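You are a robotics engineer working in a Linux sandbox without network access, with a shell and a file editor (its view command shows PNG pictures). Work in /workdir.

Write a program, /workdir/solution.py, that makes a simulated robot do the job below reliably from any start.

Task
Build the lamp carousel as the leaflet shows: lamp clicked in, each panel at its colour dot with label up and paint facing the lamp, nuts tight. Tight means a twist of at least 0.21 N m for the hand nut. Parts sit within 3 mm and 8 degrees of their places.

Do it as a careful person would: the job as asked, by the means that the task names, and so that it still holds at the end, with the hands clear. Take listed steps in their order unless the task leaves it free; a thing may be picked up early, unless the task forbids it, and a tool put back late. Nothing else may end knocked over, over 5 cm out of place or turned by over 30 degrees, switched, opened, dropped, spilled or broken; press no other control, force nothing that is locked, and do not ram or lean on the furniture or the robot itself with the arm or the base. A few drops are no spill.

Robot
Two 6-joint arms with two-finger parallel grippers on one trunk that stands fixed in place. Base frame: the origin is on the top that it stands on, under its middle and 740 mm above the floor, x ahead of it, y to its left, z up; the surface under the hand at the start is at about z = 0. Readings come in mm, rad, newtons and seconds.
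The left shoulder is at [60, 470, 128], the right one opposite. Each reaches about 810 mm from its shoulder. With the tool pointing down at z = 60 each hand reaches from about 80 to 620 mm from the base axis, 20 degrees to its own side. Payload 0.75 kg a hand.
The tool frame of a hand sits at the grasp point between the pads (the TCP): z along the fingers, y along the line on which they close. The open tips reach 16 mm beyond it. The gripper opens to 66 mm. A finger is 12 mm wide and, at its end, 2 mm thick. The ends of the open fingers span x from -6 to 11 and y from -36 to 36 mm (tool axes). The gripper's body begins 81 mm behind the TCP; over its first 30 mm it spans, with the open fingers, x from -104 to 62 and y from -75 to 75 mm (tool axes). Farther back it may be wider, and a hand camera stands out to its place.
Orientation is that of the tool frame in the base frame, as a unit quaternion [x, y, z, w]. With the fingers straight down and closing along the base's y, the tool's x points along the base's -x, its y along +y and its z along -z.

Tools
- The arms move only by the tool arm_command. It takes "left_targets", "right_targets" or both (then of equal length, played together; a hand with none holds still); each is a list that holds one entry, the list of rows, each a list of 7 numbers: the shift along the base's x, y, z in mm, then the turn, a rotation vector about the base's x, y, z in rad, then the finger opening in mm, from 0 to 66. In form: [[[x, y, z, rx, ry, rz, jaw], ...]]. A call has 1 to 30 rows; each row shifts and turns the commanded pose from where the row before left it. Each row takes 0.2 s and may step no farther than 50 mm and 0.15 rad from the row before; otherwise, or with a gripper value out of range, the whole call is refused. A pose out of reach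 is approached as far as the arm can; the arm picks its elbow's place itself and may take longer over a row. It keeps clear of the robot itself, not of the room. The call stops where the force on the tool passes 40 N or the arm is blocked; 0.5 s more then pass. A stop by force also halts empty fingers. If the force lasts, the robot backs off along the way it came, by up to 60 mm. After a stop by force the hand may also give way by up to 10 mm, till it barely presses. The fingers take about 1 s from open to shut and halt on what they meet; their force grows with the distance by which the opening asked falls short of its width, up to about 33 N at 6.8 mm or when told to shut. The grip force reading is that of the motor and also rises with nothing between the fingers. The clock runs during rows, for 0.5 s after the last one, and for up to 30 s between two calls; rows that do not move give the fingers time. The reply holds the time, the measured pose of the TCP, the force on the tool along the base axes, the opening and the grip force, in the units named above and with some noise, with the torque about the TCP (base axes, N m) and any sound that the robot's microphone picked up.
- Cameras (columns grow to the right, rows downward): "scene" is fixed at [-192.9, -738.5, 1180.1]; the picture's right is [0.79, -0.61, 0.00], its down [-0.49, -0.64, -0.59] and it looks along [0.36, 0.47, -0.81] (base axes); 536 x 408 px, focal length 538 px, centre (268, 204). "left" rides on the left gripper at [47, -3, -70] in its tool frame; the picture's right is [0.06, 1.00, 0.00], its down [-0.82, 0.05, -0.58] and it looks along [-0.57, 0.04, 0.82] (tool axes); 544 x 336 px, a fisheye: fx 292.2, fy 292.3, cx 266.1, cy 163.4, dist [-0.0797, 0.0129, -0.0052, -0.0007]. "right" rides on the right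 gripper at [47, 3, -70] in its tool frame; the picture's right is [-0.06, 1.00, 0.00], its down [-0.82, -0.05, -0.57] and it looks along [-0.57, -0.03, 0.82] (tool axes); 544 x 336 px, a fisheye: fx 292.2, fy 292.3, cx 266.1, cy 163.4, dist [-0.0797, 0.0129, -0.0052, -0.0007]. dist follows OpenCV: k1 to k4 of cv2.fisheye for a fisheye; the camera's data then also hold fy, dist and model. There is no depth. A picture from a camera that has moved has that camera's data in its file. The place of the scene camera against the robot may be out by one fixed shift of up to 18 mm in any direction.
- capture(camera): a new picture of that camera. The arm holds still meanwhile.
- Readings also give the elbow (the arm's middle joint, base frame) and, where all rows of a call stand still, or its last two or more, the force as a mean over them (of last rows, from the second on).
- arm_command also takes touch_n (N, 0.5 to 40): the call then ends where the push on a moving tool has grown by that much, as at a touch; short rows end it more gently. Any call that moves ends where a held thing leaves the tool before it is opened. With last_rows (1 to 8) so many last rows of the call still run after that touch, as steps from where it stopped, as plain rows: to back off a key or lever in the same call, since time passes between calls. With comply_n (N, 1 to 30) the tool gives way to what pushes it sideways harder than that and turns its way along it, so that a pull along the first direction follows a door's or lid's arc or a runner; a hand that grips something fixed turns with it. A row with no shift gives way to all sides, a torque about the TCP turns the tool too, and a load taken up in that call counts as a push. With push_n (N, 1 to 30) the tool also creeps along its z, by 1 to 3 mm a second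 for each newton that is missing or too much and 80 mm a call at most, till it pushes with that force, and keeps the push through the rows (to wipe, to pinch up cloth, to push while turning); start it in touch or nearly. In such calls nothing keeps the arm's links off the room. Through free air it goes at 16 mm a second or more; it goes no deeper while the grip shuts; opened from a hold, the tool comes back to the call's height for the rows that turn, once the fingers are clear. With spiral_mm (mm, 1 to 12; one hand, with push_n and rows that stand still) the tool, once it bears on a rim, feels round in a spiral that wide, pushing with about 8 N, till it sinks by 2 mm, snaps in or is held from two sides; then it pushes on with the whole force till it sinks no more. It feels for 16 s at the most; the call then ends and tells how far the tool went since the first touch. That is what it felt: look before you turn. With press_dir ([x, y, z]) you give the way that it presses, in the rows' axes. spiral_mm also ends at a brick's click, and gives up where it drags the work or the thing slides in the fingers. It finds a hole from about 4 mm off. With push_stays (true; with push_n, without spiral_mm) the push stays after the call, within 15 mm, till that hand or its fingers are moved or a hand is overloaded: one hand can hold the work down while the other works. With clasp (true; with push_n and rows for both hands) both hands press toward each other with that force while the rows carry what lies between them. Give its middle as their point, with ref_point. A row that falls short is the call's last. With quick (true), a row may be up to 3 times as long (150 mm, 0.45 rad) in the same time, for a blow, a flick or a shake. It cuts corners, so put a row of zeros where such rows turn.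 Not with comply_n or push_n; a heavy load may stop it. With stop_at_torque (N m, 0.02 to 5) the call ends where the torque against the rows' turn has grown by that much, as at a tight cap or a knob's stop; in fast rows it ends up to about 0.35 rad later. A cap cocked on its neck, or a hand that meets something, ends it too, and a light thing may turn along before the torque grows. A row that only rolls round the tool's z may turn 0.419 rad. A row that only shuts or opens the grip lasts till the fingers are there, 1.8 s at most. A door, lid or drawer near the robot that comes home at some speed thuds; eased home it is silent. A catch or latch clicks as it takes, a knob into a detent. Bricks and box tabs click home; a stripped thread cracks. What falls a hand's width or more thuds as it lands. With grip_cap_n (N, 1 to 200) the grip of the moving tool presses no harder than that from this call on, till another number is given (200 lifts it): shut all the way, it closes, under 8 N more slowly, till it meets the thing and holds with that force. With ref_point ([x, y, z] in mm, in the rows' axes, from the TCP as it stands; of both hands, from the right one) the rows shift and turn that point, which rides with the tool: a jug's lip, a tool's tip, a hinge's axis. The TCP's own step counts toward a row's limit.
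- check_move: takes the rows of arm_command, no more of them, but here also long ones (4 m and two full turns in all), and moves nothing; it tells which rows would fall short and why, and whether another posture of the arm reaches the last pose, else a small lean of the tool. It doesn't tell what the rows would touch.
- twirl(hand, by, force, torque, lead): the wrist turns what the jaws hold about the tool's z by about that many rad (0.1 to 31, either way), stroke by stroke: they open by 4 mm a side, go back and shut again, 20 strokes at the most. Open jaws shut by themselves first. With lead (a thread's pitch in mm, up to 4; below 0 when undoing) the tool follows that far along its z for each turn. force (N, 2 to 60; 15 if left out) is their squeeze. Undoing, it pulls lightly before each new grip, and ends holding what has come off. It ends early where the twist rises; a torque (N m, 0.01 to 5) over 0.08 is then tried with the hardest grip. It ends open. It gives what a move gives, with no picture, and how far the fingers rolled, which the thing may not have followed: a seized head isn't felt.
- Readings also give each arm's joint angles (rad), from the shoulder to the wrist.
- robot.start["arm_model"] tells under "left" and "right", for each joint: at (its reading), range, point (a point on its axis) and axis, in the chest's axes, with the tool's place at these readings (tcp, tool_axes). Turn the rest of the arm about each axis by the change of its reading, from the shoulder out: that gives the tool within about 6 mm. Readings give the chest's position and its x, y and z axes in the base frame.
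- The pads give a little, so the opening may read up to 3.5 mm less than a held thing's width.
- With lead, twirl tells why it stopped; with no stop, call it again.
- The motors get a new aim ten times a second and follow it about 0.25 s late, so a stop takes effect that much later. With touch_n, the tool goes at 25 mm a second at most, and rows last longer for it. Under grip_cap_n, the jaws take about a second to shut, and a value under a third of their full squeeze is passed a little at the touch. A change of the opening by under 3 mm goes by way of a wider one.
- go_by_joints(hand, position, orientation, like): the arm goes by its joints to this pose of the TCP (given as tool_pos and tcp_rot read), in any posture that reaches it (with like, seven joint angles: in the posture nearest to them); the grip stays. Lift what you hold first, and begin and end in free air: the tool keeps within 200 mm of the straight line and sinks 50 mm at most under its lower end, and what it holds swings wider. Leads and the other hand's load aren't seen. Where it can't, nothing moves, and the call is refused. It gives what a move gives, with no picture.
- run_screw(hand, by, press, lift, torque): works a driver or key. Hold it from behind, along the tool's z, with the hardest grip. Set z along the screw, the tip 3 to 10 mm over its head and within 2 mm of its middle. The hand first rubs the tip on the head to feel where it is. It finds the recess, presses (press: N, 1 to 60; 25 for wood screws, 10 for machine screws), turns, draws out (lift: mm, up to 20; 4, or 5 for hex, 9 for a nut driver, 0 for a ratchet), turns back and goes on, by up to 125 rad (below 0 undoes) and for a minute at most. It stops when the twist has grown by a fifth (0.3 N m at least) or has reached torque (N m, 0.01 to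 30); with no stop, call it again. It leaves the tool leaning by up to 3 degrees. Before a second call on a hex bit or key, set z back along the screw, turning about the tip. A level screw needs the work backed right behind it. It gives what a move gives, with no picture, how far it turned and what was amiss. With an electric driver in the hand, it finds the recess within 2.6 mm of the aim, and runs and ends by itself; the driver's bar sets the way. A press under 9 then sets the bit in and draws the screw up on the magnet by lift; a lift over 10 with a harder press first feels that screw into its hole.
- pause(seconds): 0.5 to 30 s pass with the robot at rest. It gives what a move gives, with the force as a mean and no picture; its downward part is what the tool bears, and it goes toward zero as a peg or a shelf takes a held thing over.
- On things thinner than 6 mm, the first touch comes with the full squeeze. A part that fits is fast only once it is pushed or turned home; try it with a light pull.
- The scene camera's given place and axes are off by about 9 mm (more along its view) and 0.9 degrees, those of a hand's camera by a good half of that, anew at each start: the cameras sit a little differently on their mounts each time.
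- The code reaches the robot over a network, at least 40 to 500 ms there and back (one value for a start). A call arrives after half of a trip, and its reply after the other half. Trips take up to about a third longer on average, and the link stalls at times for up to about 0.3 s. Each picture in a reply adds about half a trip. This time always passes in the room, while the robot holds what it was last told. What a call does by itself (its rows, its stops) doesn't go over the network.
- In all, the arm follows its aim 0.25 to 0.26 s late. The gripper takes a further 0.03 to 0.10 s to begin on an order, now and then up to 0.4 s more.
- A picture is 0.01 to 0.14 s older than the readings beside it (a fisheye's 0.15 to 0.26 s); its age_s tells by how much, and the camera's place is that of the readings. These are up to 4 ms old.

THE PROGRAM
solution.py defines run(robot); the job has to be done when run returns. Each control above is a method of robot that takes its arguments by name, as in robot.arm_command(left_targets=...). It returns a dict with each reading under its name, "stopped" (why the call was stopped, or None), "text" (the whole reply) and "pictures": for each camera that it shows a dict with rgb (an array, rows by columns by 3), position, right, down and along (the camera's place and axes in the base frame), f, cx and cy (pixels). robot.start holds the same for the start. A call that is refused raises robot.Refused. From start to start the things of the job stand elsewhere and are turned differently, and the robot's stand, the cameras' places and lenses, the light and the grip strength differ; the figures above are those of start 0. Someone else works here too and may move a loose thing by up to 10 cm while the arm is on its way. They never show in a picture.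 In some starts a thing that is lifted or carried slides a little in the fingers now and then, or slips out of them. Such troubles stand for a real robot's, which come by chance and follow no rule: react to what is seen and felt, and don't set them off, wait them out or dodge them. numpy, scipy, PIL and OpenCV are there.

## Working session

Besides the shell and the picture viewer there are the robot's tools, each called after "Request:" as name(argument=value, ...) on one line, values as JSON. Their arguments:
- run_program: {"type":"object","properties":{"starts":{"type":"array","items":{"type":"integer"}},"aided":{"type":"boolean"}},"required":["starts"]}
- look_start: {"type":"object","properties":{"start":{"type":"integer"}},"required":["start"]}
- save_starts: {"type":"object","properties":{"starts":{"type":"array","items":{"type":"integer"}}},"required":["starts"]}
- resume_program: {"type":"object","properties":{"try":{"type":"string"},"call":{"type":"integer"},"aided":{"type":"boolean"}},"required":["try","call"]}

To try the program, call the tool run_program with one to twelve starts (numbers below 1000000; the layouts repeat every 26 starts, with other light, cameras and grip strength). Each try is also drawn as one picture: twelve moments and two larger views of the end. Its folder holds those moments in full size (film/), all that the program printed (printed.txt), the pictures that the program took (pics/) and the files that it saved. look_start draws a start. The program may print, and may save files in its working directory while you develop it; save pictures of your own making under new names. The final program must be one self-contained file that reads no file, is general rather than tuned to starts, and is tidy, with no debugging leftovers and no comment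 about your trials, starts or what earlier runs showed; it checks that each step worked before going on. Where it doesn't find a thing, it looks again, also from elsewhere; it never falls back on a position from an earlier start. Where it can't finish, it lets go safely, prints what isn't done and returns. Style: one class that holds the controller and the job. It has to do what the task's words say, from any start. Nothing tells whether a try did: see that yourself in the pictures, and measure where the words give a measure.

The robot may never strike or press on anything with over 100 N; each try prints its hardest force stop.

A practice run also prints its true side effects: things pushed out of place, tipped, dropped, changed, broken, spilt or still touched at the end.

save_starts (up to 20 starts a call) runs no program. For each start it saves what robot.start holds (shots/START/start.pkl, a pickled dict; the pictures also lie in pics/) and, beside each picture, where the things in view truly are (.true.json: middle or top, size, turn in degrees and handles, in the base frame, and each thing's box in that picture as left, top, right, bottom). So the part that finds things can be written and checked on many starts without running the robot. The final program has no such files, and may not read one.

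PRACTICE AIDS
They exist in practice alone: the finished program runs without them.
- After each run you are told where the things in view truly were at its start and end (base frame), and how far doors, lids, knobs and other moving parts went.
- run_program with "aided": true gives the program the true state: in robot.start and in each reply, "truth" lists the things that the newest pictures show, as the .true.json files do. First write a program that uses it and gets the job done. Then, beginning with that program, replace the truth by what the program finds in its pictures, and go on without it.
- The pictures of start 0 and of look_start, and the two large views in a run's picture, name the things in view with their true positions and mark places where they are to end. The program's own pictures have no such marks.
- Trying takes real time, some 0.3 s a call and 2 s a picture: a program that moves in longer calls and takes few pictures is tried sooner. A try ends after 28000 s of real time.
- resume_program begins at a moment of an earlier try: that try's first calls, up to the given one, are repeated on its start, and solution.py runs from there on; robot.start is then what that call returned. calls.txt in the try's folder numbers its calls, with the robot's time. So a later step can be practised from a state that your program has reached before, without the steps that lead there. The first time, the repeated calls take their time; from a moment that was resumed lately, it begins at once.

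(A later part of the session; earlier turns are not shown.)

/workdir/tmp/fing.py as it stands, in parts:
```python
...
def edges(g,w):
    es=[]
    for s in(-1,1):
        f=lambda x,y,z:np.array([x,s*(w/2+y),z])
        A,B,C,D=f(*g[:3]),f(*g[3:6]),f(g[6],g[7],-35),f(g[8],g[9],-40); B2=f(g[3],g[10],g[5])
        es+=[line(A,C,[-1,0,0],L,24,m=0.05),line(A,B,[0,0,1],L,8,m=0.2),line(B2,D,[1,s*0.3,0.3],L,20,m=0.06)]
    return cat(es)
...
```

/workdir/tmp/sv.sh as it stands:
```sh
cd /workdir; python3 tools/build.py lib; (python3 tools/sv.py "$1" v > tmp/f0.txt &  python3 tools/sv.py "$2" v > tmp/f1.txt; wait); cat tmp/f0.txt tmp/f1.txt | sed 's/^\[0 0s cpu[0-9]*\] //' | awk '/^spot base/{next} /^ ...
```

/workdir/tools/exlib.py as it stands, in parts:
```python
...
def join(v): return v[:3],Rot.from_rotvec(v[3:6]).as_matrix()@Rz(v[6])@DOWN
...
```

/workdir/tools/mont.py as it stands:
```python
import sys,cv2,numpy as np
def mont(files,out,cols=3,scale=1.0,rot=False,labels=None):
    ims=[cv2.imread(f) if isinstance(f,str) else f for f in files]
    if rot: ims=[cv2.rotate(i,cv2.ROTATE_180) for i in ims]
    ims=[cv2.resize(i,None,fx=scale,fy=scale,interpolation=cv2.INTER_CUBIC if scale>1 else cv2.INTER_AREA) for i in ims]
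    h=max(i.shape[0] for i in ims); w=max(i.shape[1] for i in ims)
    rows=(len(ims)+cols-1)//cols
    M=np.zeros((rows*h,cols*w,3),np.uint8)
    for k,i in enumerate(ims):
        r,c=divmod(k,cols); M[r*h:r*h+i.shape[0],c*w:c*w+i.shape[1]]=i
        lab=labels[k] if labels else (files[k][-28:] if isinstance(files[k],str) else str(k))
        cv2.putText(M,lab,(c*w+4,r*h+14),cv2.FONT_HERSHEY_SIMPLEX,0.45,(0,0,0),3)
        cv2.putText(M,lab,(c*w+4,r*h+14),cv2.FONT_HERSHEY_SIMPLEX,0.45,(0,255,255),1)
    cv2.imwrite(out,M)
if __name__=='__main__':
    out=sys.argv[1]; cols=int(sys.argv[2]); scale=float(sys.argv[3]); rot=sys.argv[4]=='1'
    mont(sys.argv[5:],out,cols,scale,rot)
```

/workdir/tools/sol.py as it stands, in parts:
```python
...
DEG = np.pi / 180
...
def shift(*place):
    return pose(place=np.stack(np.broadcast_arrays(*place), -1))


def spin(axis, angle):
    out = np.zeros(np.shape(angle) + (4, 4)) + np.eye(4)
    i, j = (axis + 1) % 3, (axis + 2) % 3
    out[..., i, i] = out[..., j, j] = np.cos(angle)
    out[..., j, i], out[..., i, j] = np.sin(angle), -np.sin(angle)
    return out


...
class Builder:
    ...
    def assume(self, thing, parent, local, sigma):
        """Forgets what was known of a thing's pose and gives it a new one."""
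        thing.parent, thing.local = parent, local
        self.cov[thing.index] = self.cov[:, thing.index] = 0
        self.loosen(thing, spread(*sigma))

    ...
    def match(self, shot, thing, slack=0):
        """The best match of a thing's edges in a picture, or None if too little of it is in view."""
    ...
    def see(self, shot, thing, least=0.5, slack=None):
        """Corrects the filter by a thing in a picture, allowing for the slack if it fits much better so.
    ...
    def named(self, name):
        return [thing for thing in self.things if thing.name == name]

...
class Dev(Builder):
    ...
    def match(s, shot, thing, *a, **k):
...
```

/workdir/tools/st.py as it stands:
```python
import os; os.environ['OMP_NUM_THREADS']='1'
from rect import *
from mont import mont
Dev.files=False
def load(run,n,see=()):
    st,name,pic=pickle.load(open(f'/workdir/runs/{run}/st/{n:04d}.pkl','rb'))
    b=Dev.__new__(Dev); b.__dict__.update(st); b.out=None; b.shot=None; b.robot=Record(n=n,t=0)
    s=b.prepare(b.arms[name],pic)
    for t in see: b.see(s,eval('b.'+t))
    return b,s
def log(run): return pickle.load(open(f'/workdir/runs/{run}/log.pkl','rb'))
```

```bash
cd /workdir && awk -F'[][ ]' '$2>=622 && $2<=714' runs/032_start252/dev.txt | grep -v "sees\|no view\|TRUE" | cut -c1-175 | sed 's/cpu[0-9]*//; s/array//'
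```

```text
[623 1056s ] slide l [ 0.5  1.  -3.1] miss [-0.1 -0.4  1.3]
[624 1057s ] slide l [ 0.1  0.4 -1.3] miss [ 0.3  0.6 -0.7]
[625 1059s ] slide l [-0.3 -0.6  0.7] miss [ 0.8 -0.1  0.8]
[626 1060s ] slide l [-0.8  0.1 -0.8] miss [ 0.3  0.4 -0.9]
[627 1061s ] slide l [-0.3 -0.4  0.9] miss [ 0.3  0.2 -0.8]
[628 1062s ] slide l [-0.3 -0.2 -5.2] miss [-0.1 -0.5  1.5]
[628 1062s ] lower 0 [-0.36 -0.26  1.53  0.51 -0.65  0.77] [2.9, -4.2, 1.5]
[629 1067s ] roll 2.6 T [-0.09, 0.1, 0.07] F [1.3, 0.1, 0.4] w 27.0 lag6 0.006 nut in tool [([0.1, 0. , 9.8])]
[630 1068s ] slide l [0. 0. 5.] miss [-0.  -0.1 -4.9]
[630 1068s ] PULL 0.1 [-2.3, 4.6, -10.0]
[632 1073s ] travel r [ 250. -370.  290.] q [ 0.46 -0.46  1.81  0.06  1.77 -0.02] miss [ 0.6 -0.2  0.6] [ 0.  -0.2  0. ] 
[633 1074s ] jaw l 38.0 -> 37.8 0.0
[635 1082s ] roll -4.78 T [0.04, -0.01, 0.0] F [2.9, -2.6, 1.9] w 37.8 lag6 -0.011 nut in tool [([-1.4, -1.6, 10.2])]
[637 1084s ] slide l [2.3 2.5 0.3] miss [ 0.6 -1.5 -0.1]
[638 1086s ] jaw l 0.0 -> 27.3 16.1
[640 1093s ] roll 4.3 T [-0.02, 0.05, 0.08] F [0.4, -1.2, -0.4] w 26.9 lag6 0.007 nut in tool [([ 0.4, -0.6, 10.8])]
[641 1094s ] jaw l 38.0 -> 37.7 0.0
[643 1102s ] roll -4.31 T [0.0, 0.01, -0.04] F [3.1, -3.7, 2.0] w 37.7 lag6 -0.011 nut in tool [([ 0.9,  2.7, 11.6])]
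[645 1104s ] slide l [-1.7  1.1 -1.4] miss [-0.3 -0.2 -2.7]
[646 1105s ] slide l [0.3 0.2 2.7] miss [-0.6 -0.  -2. ]
[647 1107s ] jaw l 0.0 -> 26.7 16.5
[649 1114s ] roll 4.3 T [-0.07, 0.06, 0.05] F [1.7, -4.0, 0.3] w 26.5 lag6 0.009 nut in tool [([ 2.1, -0.2,  9.1])]
[650 1116s ] jaw l 38.0 -> 37.5 0.0
[652 1123s ] roll -4.3 T [0.04, 0.03, -0.02] F [-0.4, -0.7, 0.9] w 37.5 lag6 -0.007 nut in tool [([ 0.7,  2.2, 13.2])]
[654 1125s ] slide l [-1.2  1.4 -2.9] miss [ 0.2 -0.1 -1.1]
[655 1127s ] jaw l 0.0 -> 27.2 16.8
[656 1133s ] roll 4.3 T [0.01, 0.03, 0.1] F [2.3, -4.3, 2.4] w 26.7 lag6 0.008 nut in tool [([ 1.7, -0.6,  9.7])]
[657 1135s ] jaw l 38.0 -> 37.8 0.0
[658 1142s ] roll -4.29 T [-0.04, -0.01, -0.04] F [-1.9, 1.4, -1.6] w 37.8 lag6 -0.006 nut in tool [([ 0.6, -3.5, 11.1])]
[660 1143s ] slide l [ 3.9 -0.3 -0.4] miss [-0.2  0.   0.9]
[661 1145s ] jaw l 0.0 -> 27.3 16.3
[663 1152s ] roll 4.3 T [-0.07, 0.01, 0.08] F [0.0, -0.7, 0.6] w 26.6 lag6 0.01 nut in tool [([ 2.5, -0.5,  7. ])]
[664 1153s ] jaw l 38.0 -> 38.0 0.1
[666 1161s ] roll -4.31 T [0.0, 0.03, -0.06] F [2.6, -3.9, 1.1] w 38.0 lag6 -0.007 nut in tool [([ 3. , -0.2,  8.6])]
[668 1162s ] slide l [-0.3 -1.5  2. ] miss [ 1.4 -0.2 -1.6]
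[669 1164s ] slide l [-1.4  0.2  1.6] miss [ 0.4  0.4 -0.6]
[670 1166s ] jaw l 0.0 -> 27.1 16.2
[671 1172s ] roll 4.3 T [0.14, 0.09, 0.06] F [1.3, -3.4, 3.1] w 26.6 lag6 0.008 nut in tool [([ 0.6, -0.8, 10.1])]
[672 1174s ] jaw l 38.0 -> 37.7 0.0
[673 1180s ] roll -4.29 T [0.06, 0.01, -0.04] F [2.0, -3.1, 1.7] w 37.7 lag6 -0.006 nut in tool [([-0.9,  1.1, 11.6])]
[675 1182s ] slide l [ 0.2  2.6 -1.2] miss [-0.7 -0.4 -1.5]
[676 1184s ] jaw l 0.0 -> 26.9 16.4
[678 1191s ] roll 4.3 T [-0.04, 0.03, 0.07] F [0.0, -0.7, 0.3] w 26.6 lag6 0.006 nut in tool [([ 1.5, -0.5,  8.6])]
[679 1192s ] jaw l 38.0 -> 37.9 0.1
[681 1200s ] roll -4.31 T [-0.03, 0.01, -0.05] F [2.8, -5.1, 0.6] w 37.9 lag6 -0.015 nut in tool [([ 2.6, -0.3,  8.1])]
[683 1202s ] slide l [ 0.1 -1.   2.3] miss [ 0.9  0.2 -1.9]
[684 1203s ] jaw l 0.0 -> 26.9 16.9
[685 1210s ] roll 4.3 T [-0.09, 0.0, 0.08] F [-1.9, 0.4, -0.1] w 26.5 lag6 0.013 nut in tool [([ 0.5, -0.7,  8.7])]
[686 1211s ] jaw l 38.0 -> 37.7 0.1
[687 1212s ] slide l [0. 0. 3.] miss [ 0.3 -0.1  0.3]
[688 1219s ] roll -4.28 T [-0.01, -0.03, -0.03] F [-0.9, 1.8, -0.3] w 37.7 lag6 -0.012 nut in tool [([-0.9,  0.6, 13.3])]
[690 1221s ] slide l [ 0.7  2.1 -2.9] miss [-0.3 -0.8  0.2]
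[691 1223s ] jaw l 0.0 -> 26.8 16.1
[693 1230s ] roll 4.3 T [0.0, 0.04, 0.06] F [-0.8, 1.0, -0.6] w 26.8 lag6 0.008 nut in tool [([ 1.1, -1. , 10. ])]
[694 1231s ] jaw l 38.0 -> 37.9 0.0
[695 1236s ] roll -2.51 T [0.02, 0.01, -0.04] F [3.1, -4.5, 0.8] w 37.9 lag6 -0.009 nut in tool [([-0.5, -1.4,  8.2])]
[697 1237s ] slide l [ 1.4 -3.6  2.4] miss [ 0.2  0.7 -0.4]
[698 1239s ] jaw l 0.0 -> 26.6 15.9
[699 1240s ] roll 0.7 T [-0.04, 0.24, 0.05] F [0.5, -0.5, -1.5] w 26.6 lag6 0.008 nut in tool [([ 2. ,  0.5, 10.5])]
[700 1242s ] jaw l 38.0 -> 37.7 0.1
[701 1244s ] roll -1.54 T [0.01, 0.0, 0.0] F [-1.0, 1.5, -0.4] w 37.7 lag6 -0.008 nut in tool [([ 0.9,  2.3, 11.1])]
[703 1246s ] slide l [-0.1  2.4 -0.5] miss [-1.5 -1.  -2.7]
[704 1247s ] slide l [1.5 1.  2.7] miss [ 0.  -0.   0.7]
[705 1249s ] jaw l 0.0 -> 26.7 27.6
[706 1250s ] roll 0.25 T [0.08, 0.02, 0.1] F [-2.7, 2.7, -1.8] w 26.6 lag6 0.01 nut in tool [([ 1.9, -0.8, 12.7])]
[706 1250s ] TWISTS [0.   0.02] grip 27.3
[707 1251s ] roll 0.25 T [0.01, 0.1, 0.13] F [0.8, -0.4, -0.2] w 26.6 lag6 0.012 nut in tool [([ 1.7, -0.5, 12.5])]
[707 1251s ] TWISTS [0.   0.02 0.06] grip 27.2
[708 1252s ] roll 0.25 T [0.02, 0.08, 0.29] F [-0.9, -0.3, -0.6] w 26.4 lag6 0.018 nut in tool [([ 1.5, -0.1, 12.6])]
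[708 1252s ] TWISTS [0.   0.02 0.06 0.22] grip 27.5
[709 1253s ] roll 0.25 T [0.01, 0.09, 0.52] F [-0.4, -1.4, -0.3] w 26.4 lag6 0.023 nut in tool [([ 1.5,  0.3, 12.7])]
[709 1253s ] TWISTS [0.   0.02 0.06 0.22 0.45] grip 26.9
[710 1254s ] jaw l 38.0 -> 38.5 0.0
[711 1256s ] slide l [-1.3  2.1 34.9] miss [-0.4  0.3 -1.8]
[712 1256s ] === nut right merit 0.281 lean 4 final [-0.5  -0.87 11.  ]
[713 1260s ] travel l [250. 370. 290.] q [-0.5  -0.47  1.82  0.02  1.81  0.01] miss [ 1.5 -0.9  0.3] [-0.   0.   0.1] 
[714 1263s ] travel r [ 206. -301.   66.] q [ 0.83 -0.34  2.49  0.07  0.91 -0.03] miss [ 1.3 -0.6 -0.9] [-0.   0.4 -0. ] 
```

```bash
cd /workdir && cat > tmp/s12.py <<'E'
import sys,glob,re
sys.path.insert(0,'tools')
from st import *
res=[]
for d in sorted(glob.glob('runs/'+sys.argv[1]+'_start*')):
    run=d[5:]
    for l in open(d+'/dev.txt'):
        m=re.match(r'\[(\d+) .*STANCE (\w+ panel)',l)
        if not m: continue
        n,name=int(m.group(1)),m.group(2)
        Dev.quiet=True
        try: b,s=load(run,n)
        except Exception as e: print(run,n,e); continue
        p=b.named(name)[0]
        ok=b.see(s,b.base,0.45)
        out=[]
        for x,a in ((0.5,-4.2),(0,-2.1),(0,0),(0,2.1),(-0.5,4.2)):
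            b.assume(p,b.base,p.seat.local@shift(x,0,0)@spin(1,a*DEG),(0.4,0.6,0.3,0.003,0.003,0.008))
            m=b.match(s,p)
            out.append(np.nan if not m else (m.fits-0.5)@m.edges[:,2]/120-0.2*m.surprise)
        b.assume(p,b.base,p.seat.local,(0.4,0.6,0.3,0.003,0.05,0.008)); m=b.match(s,p)
        res.append((run,n,name,ok,np.array(out),None if not m else m.twist, None if not m else m.share))
pickle.dump(res,open('tmp/stance_%s.pkl'%sys.argv[1],'wb'))
E
(python3 tmp/s12.py 031 & python3 tmp/s12.py 032; wait); python3 - <<'E'
import pickle,numpy as np
np.set_printoptions(precision=1,suppress=True,linewidth=200)
R=pickle.load(open('/workdir/tmp/stance_031.pkl','rb'))+pickle.load(open('/workdir/tmp/stance_032.pkl','rb'))
a=np.array([r[5][4]*57.3 for r in R if r[5] is not None]); print(len(a))
h,e=np.histogram(a,np.arange(-5.25,5.3,0.5)); print(dict(zip((e[:-1]+0.25).tolist(),h.tolist())))
print(np.bincount([np.nanargmax(r[4]) for r in R]))
for r in R:
    if r[5] is not None and (0.8<abs(r[5][4]*57.3)<3.2 or np.nanargmax(r[4]) in (1,3)): print(r[0],r[1],r[2],r[4],'free',round(r[5][4]*57.3,1),'x',r[5][0].round(1),'sh',round(r[6],2))
E
```

```text
406
{-5.0: 0, -4.5: 1, -4.0: 4, -3.5: 0, -3.0: 2, -2.5: 8, -2.0: 29, -1.5: 7, -1.0: 1, -0.5: 18, 0.0: 235, 0.5: 18, 1.0: 3, 1.5: 26, 2.0: 36, 2.5: 10, 3.0: 3, 3.5: 1, 4.0: 3, 4.5: 1, 5.0: 0}
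[  5  42 276  76   7]
031_start232 282 red panel [ -4.4  13.   13.8 -27.9 -29.4] free -1.4 x -0.1 sh 0.78
031_start232 313 orange panel [-13.2 -11.2  -8.6  25.3  12.2] free 2.1 x -0.2 sh 0.78
031_start232 317 orange panel [-23.4 -20.5 -13.2  18.8  -5.4] free 2.2 x -0.0 sh 0.77
031_start232 319 orange panel [-29.2 -27.5 -16.9  16.3  -6. ] free 2.2 x -0.0 sh 0.73
031_start232 321 orange panel [-18.9 -21.6 -12.9  15.1 -25.4] free 2.1 x -0.3 sh 0.69
031_start232 374 green panel [ -0.3  21.3  18.2 -12.3 -28.1] free -1.4 x 0.1 sh 0.83
031_start232 408 purple panel [ -9.4 -14.3  -7.1  28.5  16.4] free 2.5 x 0.2 sh 0.84
031_start233 296 yellow panel [-20.3 -21.7 -11.9  23.9  -8.4] free 1.7 x -0.2 sh 0.84
031_start233 298 yellow panel [-23.6 -18.8  -4.4  25.1  -2.3] free 1.6 x 0.0 sh 0.84
031_start233 300 yellow panel [-17.3 -18.8  -7.8  18.8  -7. ] free 1.5 x 0.0 sh 0.8
031_start233 302 yellow panel [-13.7  -8.1   5.9  24.4 -11.5] free 1.6 x -0.2 sh 0.81
031_start233 478 green panel [-24.7 -23.7  -3.6  22.8  -4.7] free 1.8 x -0.0 sh 0.75
031_start233 480 green panel [-18.7 -19.6   9.   12.4 -18. ] free 1.2 x -0.2 sh 0.67
031_start233 496 green panel [-23.9 -25.7  -8.1  26.2  -3.6] free 2.4 x -0.1 sh 0.78
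031_start233 498 green panel [-28.6 -29.8  -3.6  24.4  -0.4] free 2.2 x 0.1 sh 0.77
031_start233 500 green panel [-26.7 -29.2  -7.8  28.1   0.4] free 2.4 x -0.0 sh 0.79
031_start233 502 green panel [-18.9 -10.7  -0.6  17.6   7.2] free 2.5 x 0.1 sh 0.75
031_start233 550 purple panel [  5.9  14.8  10.5 -20.8 -23.5] free -1.9 x -0.4 sh 0.82
031_start233 552 purple panel [  1.2  14.6   4.  -25.9 -20.3] free -2.1 x -0.3 sh 0.82
031_start233 554 purple panel [ -5.7  24.7  -4.4 -22.1 -30.1] free -2.1 x 0.2 sh 0.83
031_start233 556 purple panel [ -2.3   7.8  -2.  -21.  -23.4] free -1.8 x -0.3 sh 0.85
031_start233 681 orange panel [-21.9 -19.1  11.5  25.2 -12.8] free 1.7 x 0.3 sh 0.81
031_start233 685 purple panel [ 10.8  17.3  17.  -23.  -25.8] free -2.1 x 0.0 sh 0.76
031_start233 687 purple panel [ 13.1  16.9  17.6 -20.1 -27.2] free -1.9 x -0.2 sh 0.77
031_start233 689 purple panel [ -2.4  21.7  -0.1 -22.2 -31.5] free -2.2 x -0.2 sh 0.81
031_start234 282 red panel [-26.8 -27.5   1.   23.6   7.8] free 1.4 x 0.1 sh 0.68
031_start234 284 red panel [ -9.5 -14.3  -7.6  13.  -15.2] free 1.5 x 0.3 sh 0.63
031_start234 286 red panel [-12.8  -9.1 -11.8   5.9 -18.4] free 1.7 x 0.2 sh 0.64
031_start234 288 red panel [ -5.9 -10.4   1.5  11.9 -14.8] free 1.5 x 0.1 sh 0.65
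031_start234 306 red panel [-28.6 -27.2 -15.1  10.6 -11.4] free 2.3 x -0.2 sh 0.63
031_start234 308 red panel [-33.6 -31.4 -27.7  -0.9  -9.2] free 2.2 x 0.1 sh 0.53
031_start234 311 red panel [-11.6 -16.5 -10.   16.8 -12.4] free 2.1 x 0.1 sh 0.74
031_start234 313 red panel [-18.4 -17.7  -8.8  11.   -1.2] free 2.1 x 0.1 sh 0.6
031_start235 389 green panel [-14.2 -18.6   1.8  32.1  -7.6] free 1.9 x -0.2 sh 0.9
031_start235 391 green panel [-4.4 -7.1 -4.  33.3 -9.6] free 1.9 x -0.2 sh 0.89
031_start235 393 green panel [-15.1 -13.8  -5.8  33.5  20. ] free 2.0 x -0.1 sh 0.89
031_start235 395 green panel [-27.  -24.1 -14.9  14.4 -11.4] free 1.9 x 0.0 sh 0.71
031_start235 413 green panel [-13.4  18.2 -13.1 -29.2 -23.8] free -2.2 x 0.2 sh 0.73
031_start235 415 green panel [ -9.2  18.4 -13.8 -28.6 -29.1] free -2.5 x 0.3 sh 0.74
031_start235 417 green panel [-10.4  21.6 -11.  -28.5 -26.3] free -2.2 x 0.1 sh 0.78
031_start235 419 green panel [ -8.5  18.3 -15.4 -30.9 -27.9] free -2.2 x 0.1 sh 0.74
031_start235 434 green panel [ 17.4  20.3  -9.5 -26.  -17.9] free -2.9 x 0.3 sh 0.79
031_start236 517 green panel [-25.5   2.3   5.8 -11.6 -32. ] free -1.3 x 0.3 sh 0.59
031_start238 273 yellow panel [ -1.6  20.5  12.4 -31.4 -33.8] free -2.1 x 0.1 sh 0.85
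031_start239 353 orange panel [-25.1 -25.9 -14.6  17.9  -6.6] free 2.4 x -0.2 sh 0.71
031_start239 355 orange panel [-23.8 -24.8  -5.5  26.8  -4.5] free 2.1 x -0.3 sh 0.82
031_start239 357 orange panel [-28.6 -27.9 -15.2  11.8  -5.8] free 2.4 x -0.3 sh 0.67
031_start239 359 orange panel [-8.3 -9.6 -4.4 28.4 15.9] free 2.2 x -0.0 sh 0.81
031_start240 306 yellow panel [-16.7 -19.2  -1.7  23.5  -5.9] free 2.0 x -0.1 sh 0.78
031_start240 308 yellow panel [-5.4 -6.4  3.6 33.  -5. ] free 1.9 x 0.0 sh 0.89
031_start240 325 yellow panel [ -0.2  17.2  -0.8 -32.7 -31.5] free -2.1 x 0.2 sh 0.74
031_start240 327 yellow panel [  2.4  24.    9.5 -24.8 -25.8] free -1.9 x 0.1 sh 0.88
031_start240 434 green panel [ -9.2  13.7   2.1 -31.5 -28.7] free -2.2 x -0.1 sh 0.71
031_start240 646 yellow panel [ 16.1  23.5  -7.3 -30.4 -31.1] free -2.7 x -0.2 sh 0.85
031_start241 320 red panel [-16.2 -20.4   5.7  17.8   9.5] free 1.5 x 0.0 sh 0.65
031_start241 322 red panel [ -9.2 -16.   10.4  15.2  -4.4] free 1.7 x -0.2 sh 0.69
032_start243 417 green panel [ -6.8  13.2 -11.2 -30.9 -29.3] free -2.4 x -0.0 sh 0.69
032_start243 419 green panel [  5.6  14.   -9.9 -29.3 -25.8] free -2.6 x 0.0 sh 0.65
032_start243 421 green panel [  7.1  10.  -10.6 -28.  -25.5] free -2.8 x -0.0 sh 0.67
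032_start243 436 green panel [-20.5 -22.2 -13.1  20.9  13. ] free 2.1 x -0.0 sh 0.79
032_start245 337 orange panel [-30.8 -28.2  -3.1   7.2  -6.6] free 1.6 x -0.3 sh 0.65
032_start245 353 orange panel [ -2.   18.   11.7 -28.4 -32.4] free -1.8 x -0.1 sh 0.73
032_start245 538 orange panel [ -4.9  19.9  -6.  -29.3 -32.4] free -2.1 x -0.2 sh 0.74
032_start245 540 orange panel [ -4.2  15.   -8.2 -28.  -31.2] free -2.2 x -0.2 sh 0.68
032_start245 542 orange panel [ -2.4  11.3  -8.6 -27.4 -27.4] free -2.0 x -0.2 sh 0.65
032_start245 544 orange panel [ -4.   18.   -7.9 -25.6 -31.7] free -1.8 x -0.6 sh 0.73
032_start245 563 green panel [-18.8 -21.5 -10.   13.6  14.1] free 2.6 x 0.2 sh 0.76
032_start246 199 blue panel [ -7.1  14.5  -3.  -15.3 -25.8] free -1.8 x 0.2 sh 0.74
032_start246 201 blue panel [ -8.8  24.   -5.8 -19.  -18.9] free -1.7 x 0.1 sh 0.8
032_start246 204 blue panel [  3.2  26.    4.5 -19.8 -22.3] free -1.8 x 0.6 sh 0.88
032_start246 206 blue panel [-14.8   6.3   1.6 -17.3 -14.8] free -1.6 x 0.2 sh 0.71
032_start246 254 yellow panel [-13.6 -18.5  18.4  25.7  -4.4] free 1.9 x -0.0 sh 0.81
032_start246 357 orange panel [-28.9 -25.8 -12.8  26.   -4.3] free 2.0 x -0.1 sh 0.82
032_start246 359 orange panel [-26.4 -24.7  -0.1  17.   -8.9] free 1.6 x 0.3 sh 0.71
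032_start246 361 orange panel [-14.5 -16.5  -1.6  19.8 -17.6] free 1.7 x 0.0 sh 0.73
032_start246 363 orange panel [-28.5 -29.3  -5.6  22.4  -5.4] free 2.0 x -0.1 sh 0.77
032_start246 378 orange panel [-14.5  28.   16.2 -27.7 -23.7] free -1.9 x -0.0 sh 0.87
032_start246 412 green panel [-18.3 -19.6  -4.4  25.9 -10. ] free 2.0 x -0.0 sh 0.78
032_start246 414 green panel [-21.6 -22.3 -12.8  22.1  -9.5] free 2.1 x -0.1 sh 0.79
032_start246 416 green panel [-28.6 -30.3 -18.2  13.4 -11.4] free 1.9 x 0.1 sh 0.7
032_start246 418 green panel [-22.8 -29.1  -9.3  24.8  -9.9] free 1.8 x 0.1 sh 0.81
032_start246 594 orange panel [ 17.8  28.4  -4.4 -30.3 -33. ] free -2.3 x -0.1 sh 0.85
032_start246 596 orange panel [  4.3  25.9  -3.1 -25.9 -32.9] free -2.4 x 0.0 sh 0.84
032_start246 598 orange panel [ -0.2  27.7  -4.7 -20.  -32.9] free -2.3 x -0.1 sh 0.87
032_start246 600 orange panel [ -0.4  24.8  -6.3 -25.9 -32.3] free -2.5 x 0.1 sh 0.81
032_start247 264 yellow panel [-12.7 -17.   -1.9  29.1  -6. ] free 1.8 x -0.3 sh 0.9
032_start247 267 yellow panel [-24.4 -23.2   7.4  14.4 -12.6] free 1.2 x 0.3 sh 0.68
032_start247 609 green panel [-25.9 -28.5  11.5  20.9 -10.4] free 1.8 x 0.0 sh 0.8
032_start247 611 green panel [-28.6 -28.2 -10.7  17.8 -14.3] free 1.6 x 0.0 sh 0.77
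032_start247 613 green panel [-28.  -27.4  -7.1  22.  -13.2] free 1.7 x 0.1 sh 0.82
032_start247 615 green panel [-23.5 -20.9   4.4  25.  -13.6] free 1.5 x 0.4 sh 0.83
032_start248 315 red panel [  0.4  13.5   9.  -24.5 -31.1] free -1.2 x -0.2 sh 0.74
032_start248 317 red panel [ -1.7  11.7  18.2 -12.8 -29.1] free -1.7 x 0.4 sh 0.67
032_start248 421 purple panel [ -9.3 -11.6  -4.6   7.4   5.2] free 2.3 x -0.4 sh 0.52
032_start248 423 purple panel [-11.  -14.4 -12.9  11.    3.4] free 2.5 x -0.1 sh 0.67
032_start248 443 purple panel [  0.2  26.5  15.3 -19.  -20.4] free -2.0 x 0.3 sh 0.82
032_start248 445 purple panel [  5.1  30.1  -9.1 -30.1 -25.6] free -2.0 x 0.2 sh 0.87
032_start248 447 purple panel [ -1.2  23.6  11.  -27.2 -24.3] free -2.2 x 0.4 sh 0.78
032_start248 449 purple panel [ -5.8  26.2  -9.3 -16.5 -23.5] free -2.1 x 0.3 sh 0.81
032_start249 392 green panel [-24.6 -26.9 -10.7  21.1  -9.2] free 2.2 x -0.1 sh 0.72
032_start249 394 green panel [-26.7 -31.8 -13.5  25.9 -11.2] free 2.0 x 0.2 sh 0.74
032_start249 396 green panel [-20.2 -23.1 -11.1  23.8  13.7] free 2.2 x 0.0 sh 0.8
032_start249 398 green panel [-26.3 -30.8 -17.4  26.  -12.1] free 2.0 x 0.1 sh 0.76
032_start249 447 purple panel [-10.9 -16.4  -0.2  21.2 -11.6] free 1.7 x -0.1 sh 0.75
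032_start249 451 purple panel [-23.2 -25.8 -11.7  20.1  -8.1] free 1.9 x 0.2 sh 0.73
032_start249 453 purple panel [-28.3 -28.6  -5.5  16.4 -10.2] free 1.6 x 0.2 sh 0.71
032_start249 455 purple panel [-25.2 -23.3  15.3  22.   -6.2] free 1.8 x 0.3 sh 0.74
032_start250 241 yellow panel [-9.1 -7.6  9.1 32.7 11.7] free 1.6 x 0.1 sh 0.97
032_start250 243 yellow panel [-25.5 -27.   -3.9  17.5  -9.1] free 1.1 x 0.4 sh 0.72
032_start250 246 yellow panel [-9.2 -9.8 20.4 29.  -6.5] free 1.4 x 0.0 sh 0.89
032_start251 355 orange panel [  3.2  22.8 -13.3 -34.5 -36.3] free -1.8 x -0.5 sh 0.73
032_start252 399 green panel [  7.5  19.5  15.4 -31.7 -34.9] free -1.9 x -0.0 sh 0.71
032_start252 401 green panel [ -4.   23.   25.2 -16.  -31.7] free -1.6 x 0.0 sh 0.87
032_start252 550 green panel [ -3.1  29.3  19.2 -25.7 -34.1] free -2.0 x 0.0 sh 0.85
032_start253 349 red panel [-18.5 -19.9 -14.5   7.2 -15.4] free 1.8 x 0.1 sh 0.53
032_start253 351 red panel [ -7.9 -13.4  -9.8   5.9 -14.5] free 1.6 x 0.1 sh 0.6
032_start253 353 red panel [-11.5 -18.4  -0.8   5.4 -16.6] free 1.5 x 0.3 sh 0.57
032_start253 355 red panel [-15.7 -19.9  -7.5   7.5 -15.3] free 1.7 x 0.3 sh 0.61
032_start253 408 orange panel [-34.1 -35.  -31.3   0.5  -6.2] free 2.8 x 0.1 sh 0.58
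032_start253 410 orange panel [-15.4 -17.9 -25.   18.9  17.4] free 3.0 x -0.4 sh 0.76
032_start253 500 purple panel [-30.4 -24.4  -6.6  25.   -9.8] free 1.9 x -0.1 sh 0.82
032_start253 502 purple panel [-27.4 -25.    2.3  22.2 -10.8] free 1.6 x 0.0 sh 0.82
032_start253 504 purple panel [-27.9 -19.   -1.7  18.1  -5.9] free 1.8 x 0.0 sh 0.73
032_start253 506 purple panel [-14.3 -15.4  -4.8  21.1 -14.6] free 1.7 x -0.1 sh 0.76
```

```bash
cd /workdir && python3 - <<'E'
import pickle,numpy as np,re,glob,collections
R=pickle.load(open('/workdir/tmp/stance_031.pkl','rb'))+pickle.load(open('/workdir/tmp/stance_032.pkl','rb'))
D={(r[0],r[1]):r for r in R}
marg=[]
for d in sorted(glob.glob('runs/03[12]_start*')):
    run=d[5:]; seq=collections.defaultdict(list); late=False
    for l in open(d+'/dev.txt'):
        if '=== spacer' in l and not late:
            late=True
            for k in seq: seq[k].append('|')
        m=re.match(r'\[(\d+) .*STANCE (\w+ panel)',l)
        if m:
            r=D[run,int(m.group(1))]; s=seq[m.group(2)]
            if s and not isinstance(s[-1],str): s[-1]=s[-1]+r[4]
            else: s.append(r[4].copy()); o=np.sort(r[4]); marg.append((np.argmax(r[4])-2,o[-1],o[-1]-o[-2], r[4][2]-np.delete(r[4],2).max(), r[5][4]*57.3))
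        m=re.match(r'\[(\d+) .*STRAIGHTEN (\w+ panel) (\w).* lean (-?\d+)',l)
        if m: seq[m.group(2)].append('N'+m.group(3)+m.group(4))
        m=re.match(r'\[(\d+) .*=== (\w+ panel) (\w).* lean (-?\d+) final',l)
        if m: seq[m.group(2)].append('P'+m.group(3)+m.group(4))
    for k,s in seq.items():
        t=[x if isinstance(x,str) else '%+d'%(2*(np.argmax(x)-2)) for x in s]
        if any(x[0] in '+-' and x!='+0' for x in t): print(run[-3:],k,' '.join(t))
m=np.array(marg); up=m[m[:,0]==0]
print(len(up),'upright: best score pct',np.percentile(up[:,1],[0,1,5,25,50]),'margin',np.percentile(up[:,3],[0,1,5,25,50]),'free',np.percentile(abs(up[:,4]),[50,90,99,100]))
le=m[m[:,0]!=0]; print(len(le),'lean: best',np.percentile(le[:,1],[0,5,25,50]),'margin',np.percentile(-le[:,3],[0,5,25,50]),'free',np.percentile(abs(le[:,4]),[0,5,50]))
E
```

```text
232 yellow panel Pl32 +0 | +4 Nr0 +0
232 orange panel Pl20 +2 Nr0 +0 | +0
232 green panel Pl24 -2 | +0
232 purple panel Pl40 +2 Nr0 +0 | +0
233 yellow panel Pl20 +2 Nl0 +0 | +0
233 orange panel Pr24 +0 | -4 Nr8 +2
233 green panel Pl8 -4 Nl8 +2 Nl8 +2 Nl16 +0 | +0
233 purple panel Pl0 -2 | -2
234 yellow panel Pl0 +0 | -4 Nr0 +0
234 red panel Pl32 +2 Nr0 +2 Nr0 +0 | +0
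235 green panel Pl0 +2 Nr0 -2 Nr0 -2 Nr0 +0 | +0
238 yellow panel Pl16 -2 | -4 Nr8 +0
238 orange panel Pl0 +4 Nl0 +0 | +0
239 orange panel Pl0 +2 Nl0 +0 | +0
240 yellow panel Pl0 +2 Nl0 -2 | -2 Nl0 +0
240 green panel Pl10 -2 Nr0 +0 | +0
240 purple panel Pl8 +0 | +4 Nr8 +0
241 red panel Pr0 +2 | +0
243 orange panel Pl0 +4 Nl0 +0 | +0
243 green panel Pl0 -2 Nl0 +2 Nl0 +0 | +0
245 orange panel Pl0 +2 Nl0 -2 | -2 Nl0 +0
245 green panel Pl0 +0 | +4 Nr0 +0
246 blue panel Pl0 -2 Nl0 +0 | +0
246 yellow panel Pl16 +2 | +0
246 orange panel Pl0 +2 Nl0 -2 | -2 Nl0 +0
246 green panel Pl0 +2 Nr0 +0 | +0
247 yellow panel Pl0 +2 | +0
247 green panel Pl20 +0 | +2 Nl0 +0
248 purple panel Pl40 +2 Nr0 -2 Nr0 +0 | +0
249 green panel Pl8 +2 Nl8 +0 | -4 Nl16 +0
249 purple panel Pl10 +2 Nr0 +0 | +0
250 yellow panel Pl24 +2 | +0
251 orange panel Pl0 -2 Nr16 +0 | +0
252 green panel Pl0 +4 Nl0 -2 | -2
253 red panel Pr0 +2 Nr0 +0 | +0
253 orange panel Pl0 +2 Nl0 +0 | +0
253 green panel Pl0 +0 | +4 Nr0 +0
253 purple panel Pl16 +2 Nr0 +0 | +0
273 upright: best score pct [ 4.95565071  7.39703573 11.35402632 17.38376876 22.21420542] margin [ 0.55768618  3.7556114   6.68563612 16.53802738 24.431405  ] free [0.11223988 0.27435052 0.56260254 1.40402718]
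58 lean: best [ 0.52907176  7.37374585 17.50676199 21.25693333] margin [ 0.29331586  4.27446774 12.06310031 28.0642624 ] free [1.23211148 1.50162578 2.0958303 ]
```

```bash
cd /workdir && python3 - <<'E'
import pickle,numpy as np
R=pickle.load(open('/workdir/tmp/stance_031.pkl','rb'))+pickle.load(open('/workdir/tmp/stance_032.pkl','rb'))
for nm,sel in (('up',lambda a:a<0.8),('half',lambda a:0.8<=a<3.2),('full',lambda a:a>=3.2)):
    s=[r[6] for r in R if sel(abs(r[5][4]*57.3))]; print(nm,len(s),np.percentile(s,[0,1,5,25,50]).round(2))
print('base not seen',sum(not r[3] for r in R))
for r in R:
    if abs(r[5][4]*57.3)<0.8 and (r[6]<0.68 or abs(r[5][4]*57.3)>0.42): print(r[:3],r[4].round(),(r[5]*[1,1,1,57,57,57]).round(1),round(r[6],2))
E
cat tools/ed.py; grep -n "STANCES" src/*.py tmp/t.py; cat tmp/t.py | head -80
```

```text
up 271 [0.55 0.61 0.66 0.72 0.79]
half 124 [0.52 0.53 0.6  0.71 0.76]
full 11 [0.71 0.71 0.72 0.76 0.8 ]
base not seen 0
('031_start230', 289, 'red panel') [-14.  -7.  21.   5. -31.] [-0.5 -0.9 -0.7  0.1  0.4  0.2] 0.78
('031_start230', 444, 'purple panel') [-19.  12.  16.  -7. -31.] [ 0.2 -0.2  0.2 -0.  -0.2  0. ] 0.66
('031_start230', 548, 'purple panel') [-18.  -6.  12.  -0. -30.] [ 0.1 -0.3 -0.3  0.   0.  -0.4] 0.65
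('031_start231', 317, 'red panel') [-16.  -4.  11.   5. -32.] [ 0.   0.  -0.3 -0.   0.2  0.9] 0.67
('031_start232', 242, 'yellow panel') [-25. -10.  15. -13. -21.] [-0.2 -0.3 -0.4 -0.  -0.1  0.1] 0.66
('031_start232', 559, 'blue panel') [-24.  -2.  16.  -6. -26.] [-0.1 -0.4  0.2  0.1 -0.3 -0.2] 0.66
('031_start234', 662, 'red panel') [-14.  -7.  11.  -1. -24.] [ 0.2 -0.2 -0.4  0.1  0.1  0.3] 0.61
('031_start236', 304, 'red panel') [-15. -11.   7. -15. -32.] [ 0.1 -0.5 -0.6  0.1  0.1  0.3] 0.61
('031_start236', 511, 'yellow panel') [-20.  -4.  15.  -9. -29.] [ 0.1  0.3  0.2  0.  -0.3  0.2] 0.66
('031_start236', 521, 'red panel') [-11.   9.  17.  -7. -23.] [ 0.2 -0.1  0.1 -0.1 -0.5 -0.3] 0.79
('031_start237', 210, 'blue panel') [-26. -16.  14. -15. -27.] [ 0.3 -0.  -0.1 -0.3  0.  -0.7] 0.65
('031_start237', 321, 'red panel') [-14.  -7.  15. -15. -32.] [-0.   0.4  0.3 -0.1 -0.3  0.2] 0.64
('031_start237', 536, 'blue panel') [-14.  -5.  18.   3. -11.] [ 0.1 -0.2 -0.4 -0.1 -0.5 -0.4] 0.72
('031_start238', 341, 'red panel') [-22.  -6.  12.  -5. -27.] [-0.1 -0.5 -0.1  0.1  0.3  0.7] 0.66
('031_start239', 319, 'red panel') [-18. -12.  11.  -5. -28.] [ 0.3  0.3  0.   0.  -0.2  0.5] 0.67
('031_start239', 560, 'green panel') [-22. -10.  16.  -5. -31.] [-0.5 -0.   0.1  0.1 -0.1 -0.5] 0.67
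('031_start241', 539, 'red panel') [-22.  -7.  22.  18. -23.] [ 0.   0.6 -0.5 -0.1  0.5 -0.1] 0.84
('032_start242', 458, 'purple panel') [-23.  -3.  11.   0. -26.] [ 0.4  0.  -0.3  0.1 -0.3 -0.3] 0.66
('032_start243', 639, 'green panel') [-10.  -0.   5.  -8. -24.] [ 0.3 -0.  -0.2  0.1 -0.5  0.4] 0.55
('032_start244', 315, 'red panel') [-11.  -8.  14.  -4. -27.] [ 0.2  0.5  0.2 -0.1 -0.2  0.2] 0.68
('032_start245', 302, 'red panel') [-16.  -8.   9. -11. -36.] [ 0.3  0.3  0.1 -0.1 -0.6 -0.1] 0.61
('032_start249', 320, 'red panel') [-18.  -4.  15.   9. -21.] [ 0.  -1.  -0.9  0.2  0.3  0.5] 0.67
('032_start249', 472, 'purple panel') [-15.   9.  25.  17. -31.] [-0.8  1.1 -0.3 -0.2  0.5  0.1] 0.78
('032_start252', 205, 'blue panel') [-30. -14.  10. -13. -28.] [ 0.5 -0.1 -0.2 -0.1  0.  -0.1] 0.63
('032_start252', 312, 'red panel') [-14.  -1.  12. -11. -29.] [-0.1  0.1  0.2  0.1 -0.   0.4] 0.61
('032_start252', 347, 'orange panel') [-23. -10.  13. -15. -29.] [-0.1 -0.  -0.3 -0.2 -0.1  0.6] 0.65
('032_start253', 242, 'blue panel') [-26.  -9.  15. -15. -31.] [ 0.2  0.1 -0.3 -0.  -0.   0. ] 0.64
('032_start253', 372, 'red panel') [-13. -14.   7. -16. -31.] [ 0.3  0.5  0.4 -0.  -0.2 -0.1] 0.59
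('032_start253', 429, 'orange panel') [-17.  -8.  19. -17. -30.] [-0.3  0.3 -0.3  0.  -0.1 -0.5] 0.62
('032_start253', 623, 'yellow panel') [-21. -10.  14. -11. -31.] [ 0.8  0.3  0.1  0.3 -0.  -0.7] 0.67
('032_start253', 627, 'orange panel') [-24.  -6.  17.  -7. -32.] [ 0.7  0.7  0.4  0.  -0.5 -0.3] 0.7
A,B,C,D,E_,F,G,XD=['/workdir/src/'+f for f in 'a_geom.py b_vision.py c_parts.py d_core.py e_hands.py f_survey.py g_job.py x_dev.py'.split()]
def sub(path,a,b,n=1):
    s=open(path).read(); assert s.count(a)==n,(path,a,s.count(a)); open(path,'w').write(s.replace(a,b))
def between(path,a,b,new):
    s=open(path).read(); assert s.count(a)==1,(path,a,s.count(a)); i=s.index(a); j=s.index(b,i) if b else len(s); open(path,'w').write(s[:i]+new+s[j:])
GF='/workdir/src/g_fallen.py'
src/c_parts.py:189:STANCES = shift(np.array([0, 0.5, -0.5]), 0, 0) @ spin(1, np.array([0, -4.2, 4.2]) * DEG)
src/e_hands.py:341:        slot, scores = self.frame(self.base) @ panel.seat.local, np.zeros(len(STANCES))
src/e_hands.py:354:            for k, stance in enumerate(STANCES if self.see(shot, self.base, 0.45) else ()):
src/e_hands.py:361:        suppose(STANCES[scores.argmax()])
tmp/t.py:14:        s.assume(p,s.base,p.seat.local@STANCES[s.k%2*s.rng.choice([1,2])],(.4,.6,.3,.003,.003,.008)); return s.k%2
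import sys; sys.path.insert(0,'/workdir/tools')
from dry import *
Dev.quiet=True
class D2(Dry):
    def leans(s,p):
        s.k=getattr(s,'k',0)+1
        slot=s.frame(s.base)@p.seat.local; solids=s.solids((p,s.left,s.right),cameras=True); edges = apply(slot, lattice([0], (-25, 25), (60, 90, 118)))
        def liking(eye):
            way = unit(apply(inverse(slot), eye) - 80 * Z)
            return 0.15 * (way[0] > 0) - 2 * abs(abs(way[0]) - 0.3) - abs(way[2] - 0.55) - hidden(eye, edges, solids).mean()
        if s.k%2:
            arm=s.look_at(apply(slot,55*Z),170,280,liking).arm; eye=s.frame(arm.camera)[:3,3]; w=unit(apply(inverse(slot), eye) - 80 * Z)
            s.story.append(f'<{arm.name[0]} {w[0]:.2f} {w[2]:.2f} h{hidden(eye, edges, solids).mean():.1f}>')
        s.assume(p,s.base,p.seat.local@STANCES[s.k%2*s.rng.choice([1,2])],(.4,.6,.3,.003,.003,.008)); return s.k%2
    def note(s,*a):
        if a[0]=='STRAIGHTEN': s.story.append(f'S{a[2][0]}{a[5]}({a[3]:.2f})'); s.k+=(a[3]<=0)
        Dry.note(s,*a)
for k in map(int,sys.argv[1:]):
    t0=time.process_time(); b,m=setup(k); b.__class__=D2
    for arm in b.arms.values(): b.park(arm)
    b.work(); print(k,f'cpu{time.process_time()-t0:.0f} calls {b.robot.n} t{m.t:.0f}',' '.join(b.story),'BAD',len(m.bad),m.bad[:2],flush=True)
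    nut=b.move and [t for t in b.named('nut')]
    pickle.dump(b.state(),open('/workdir/tmp/dead.pkl','wb'))
```

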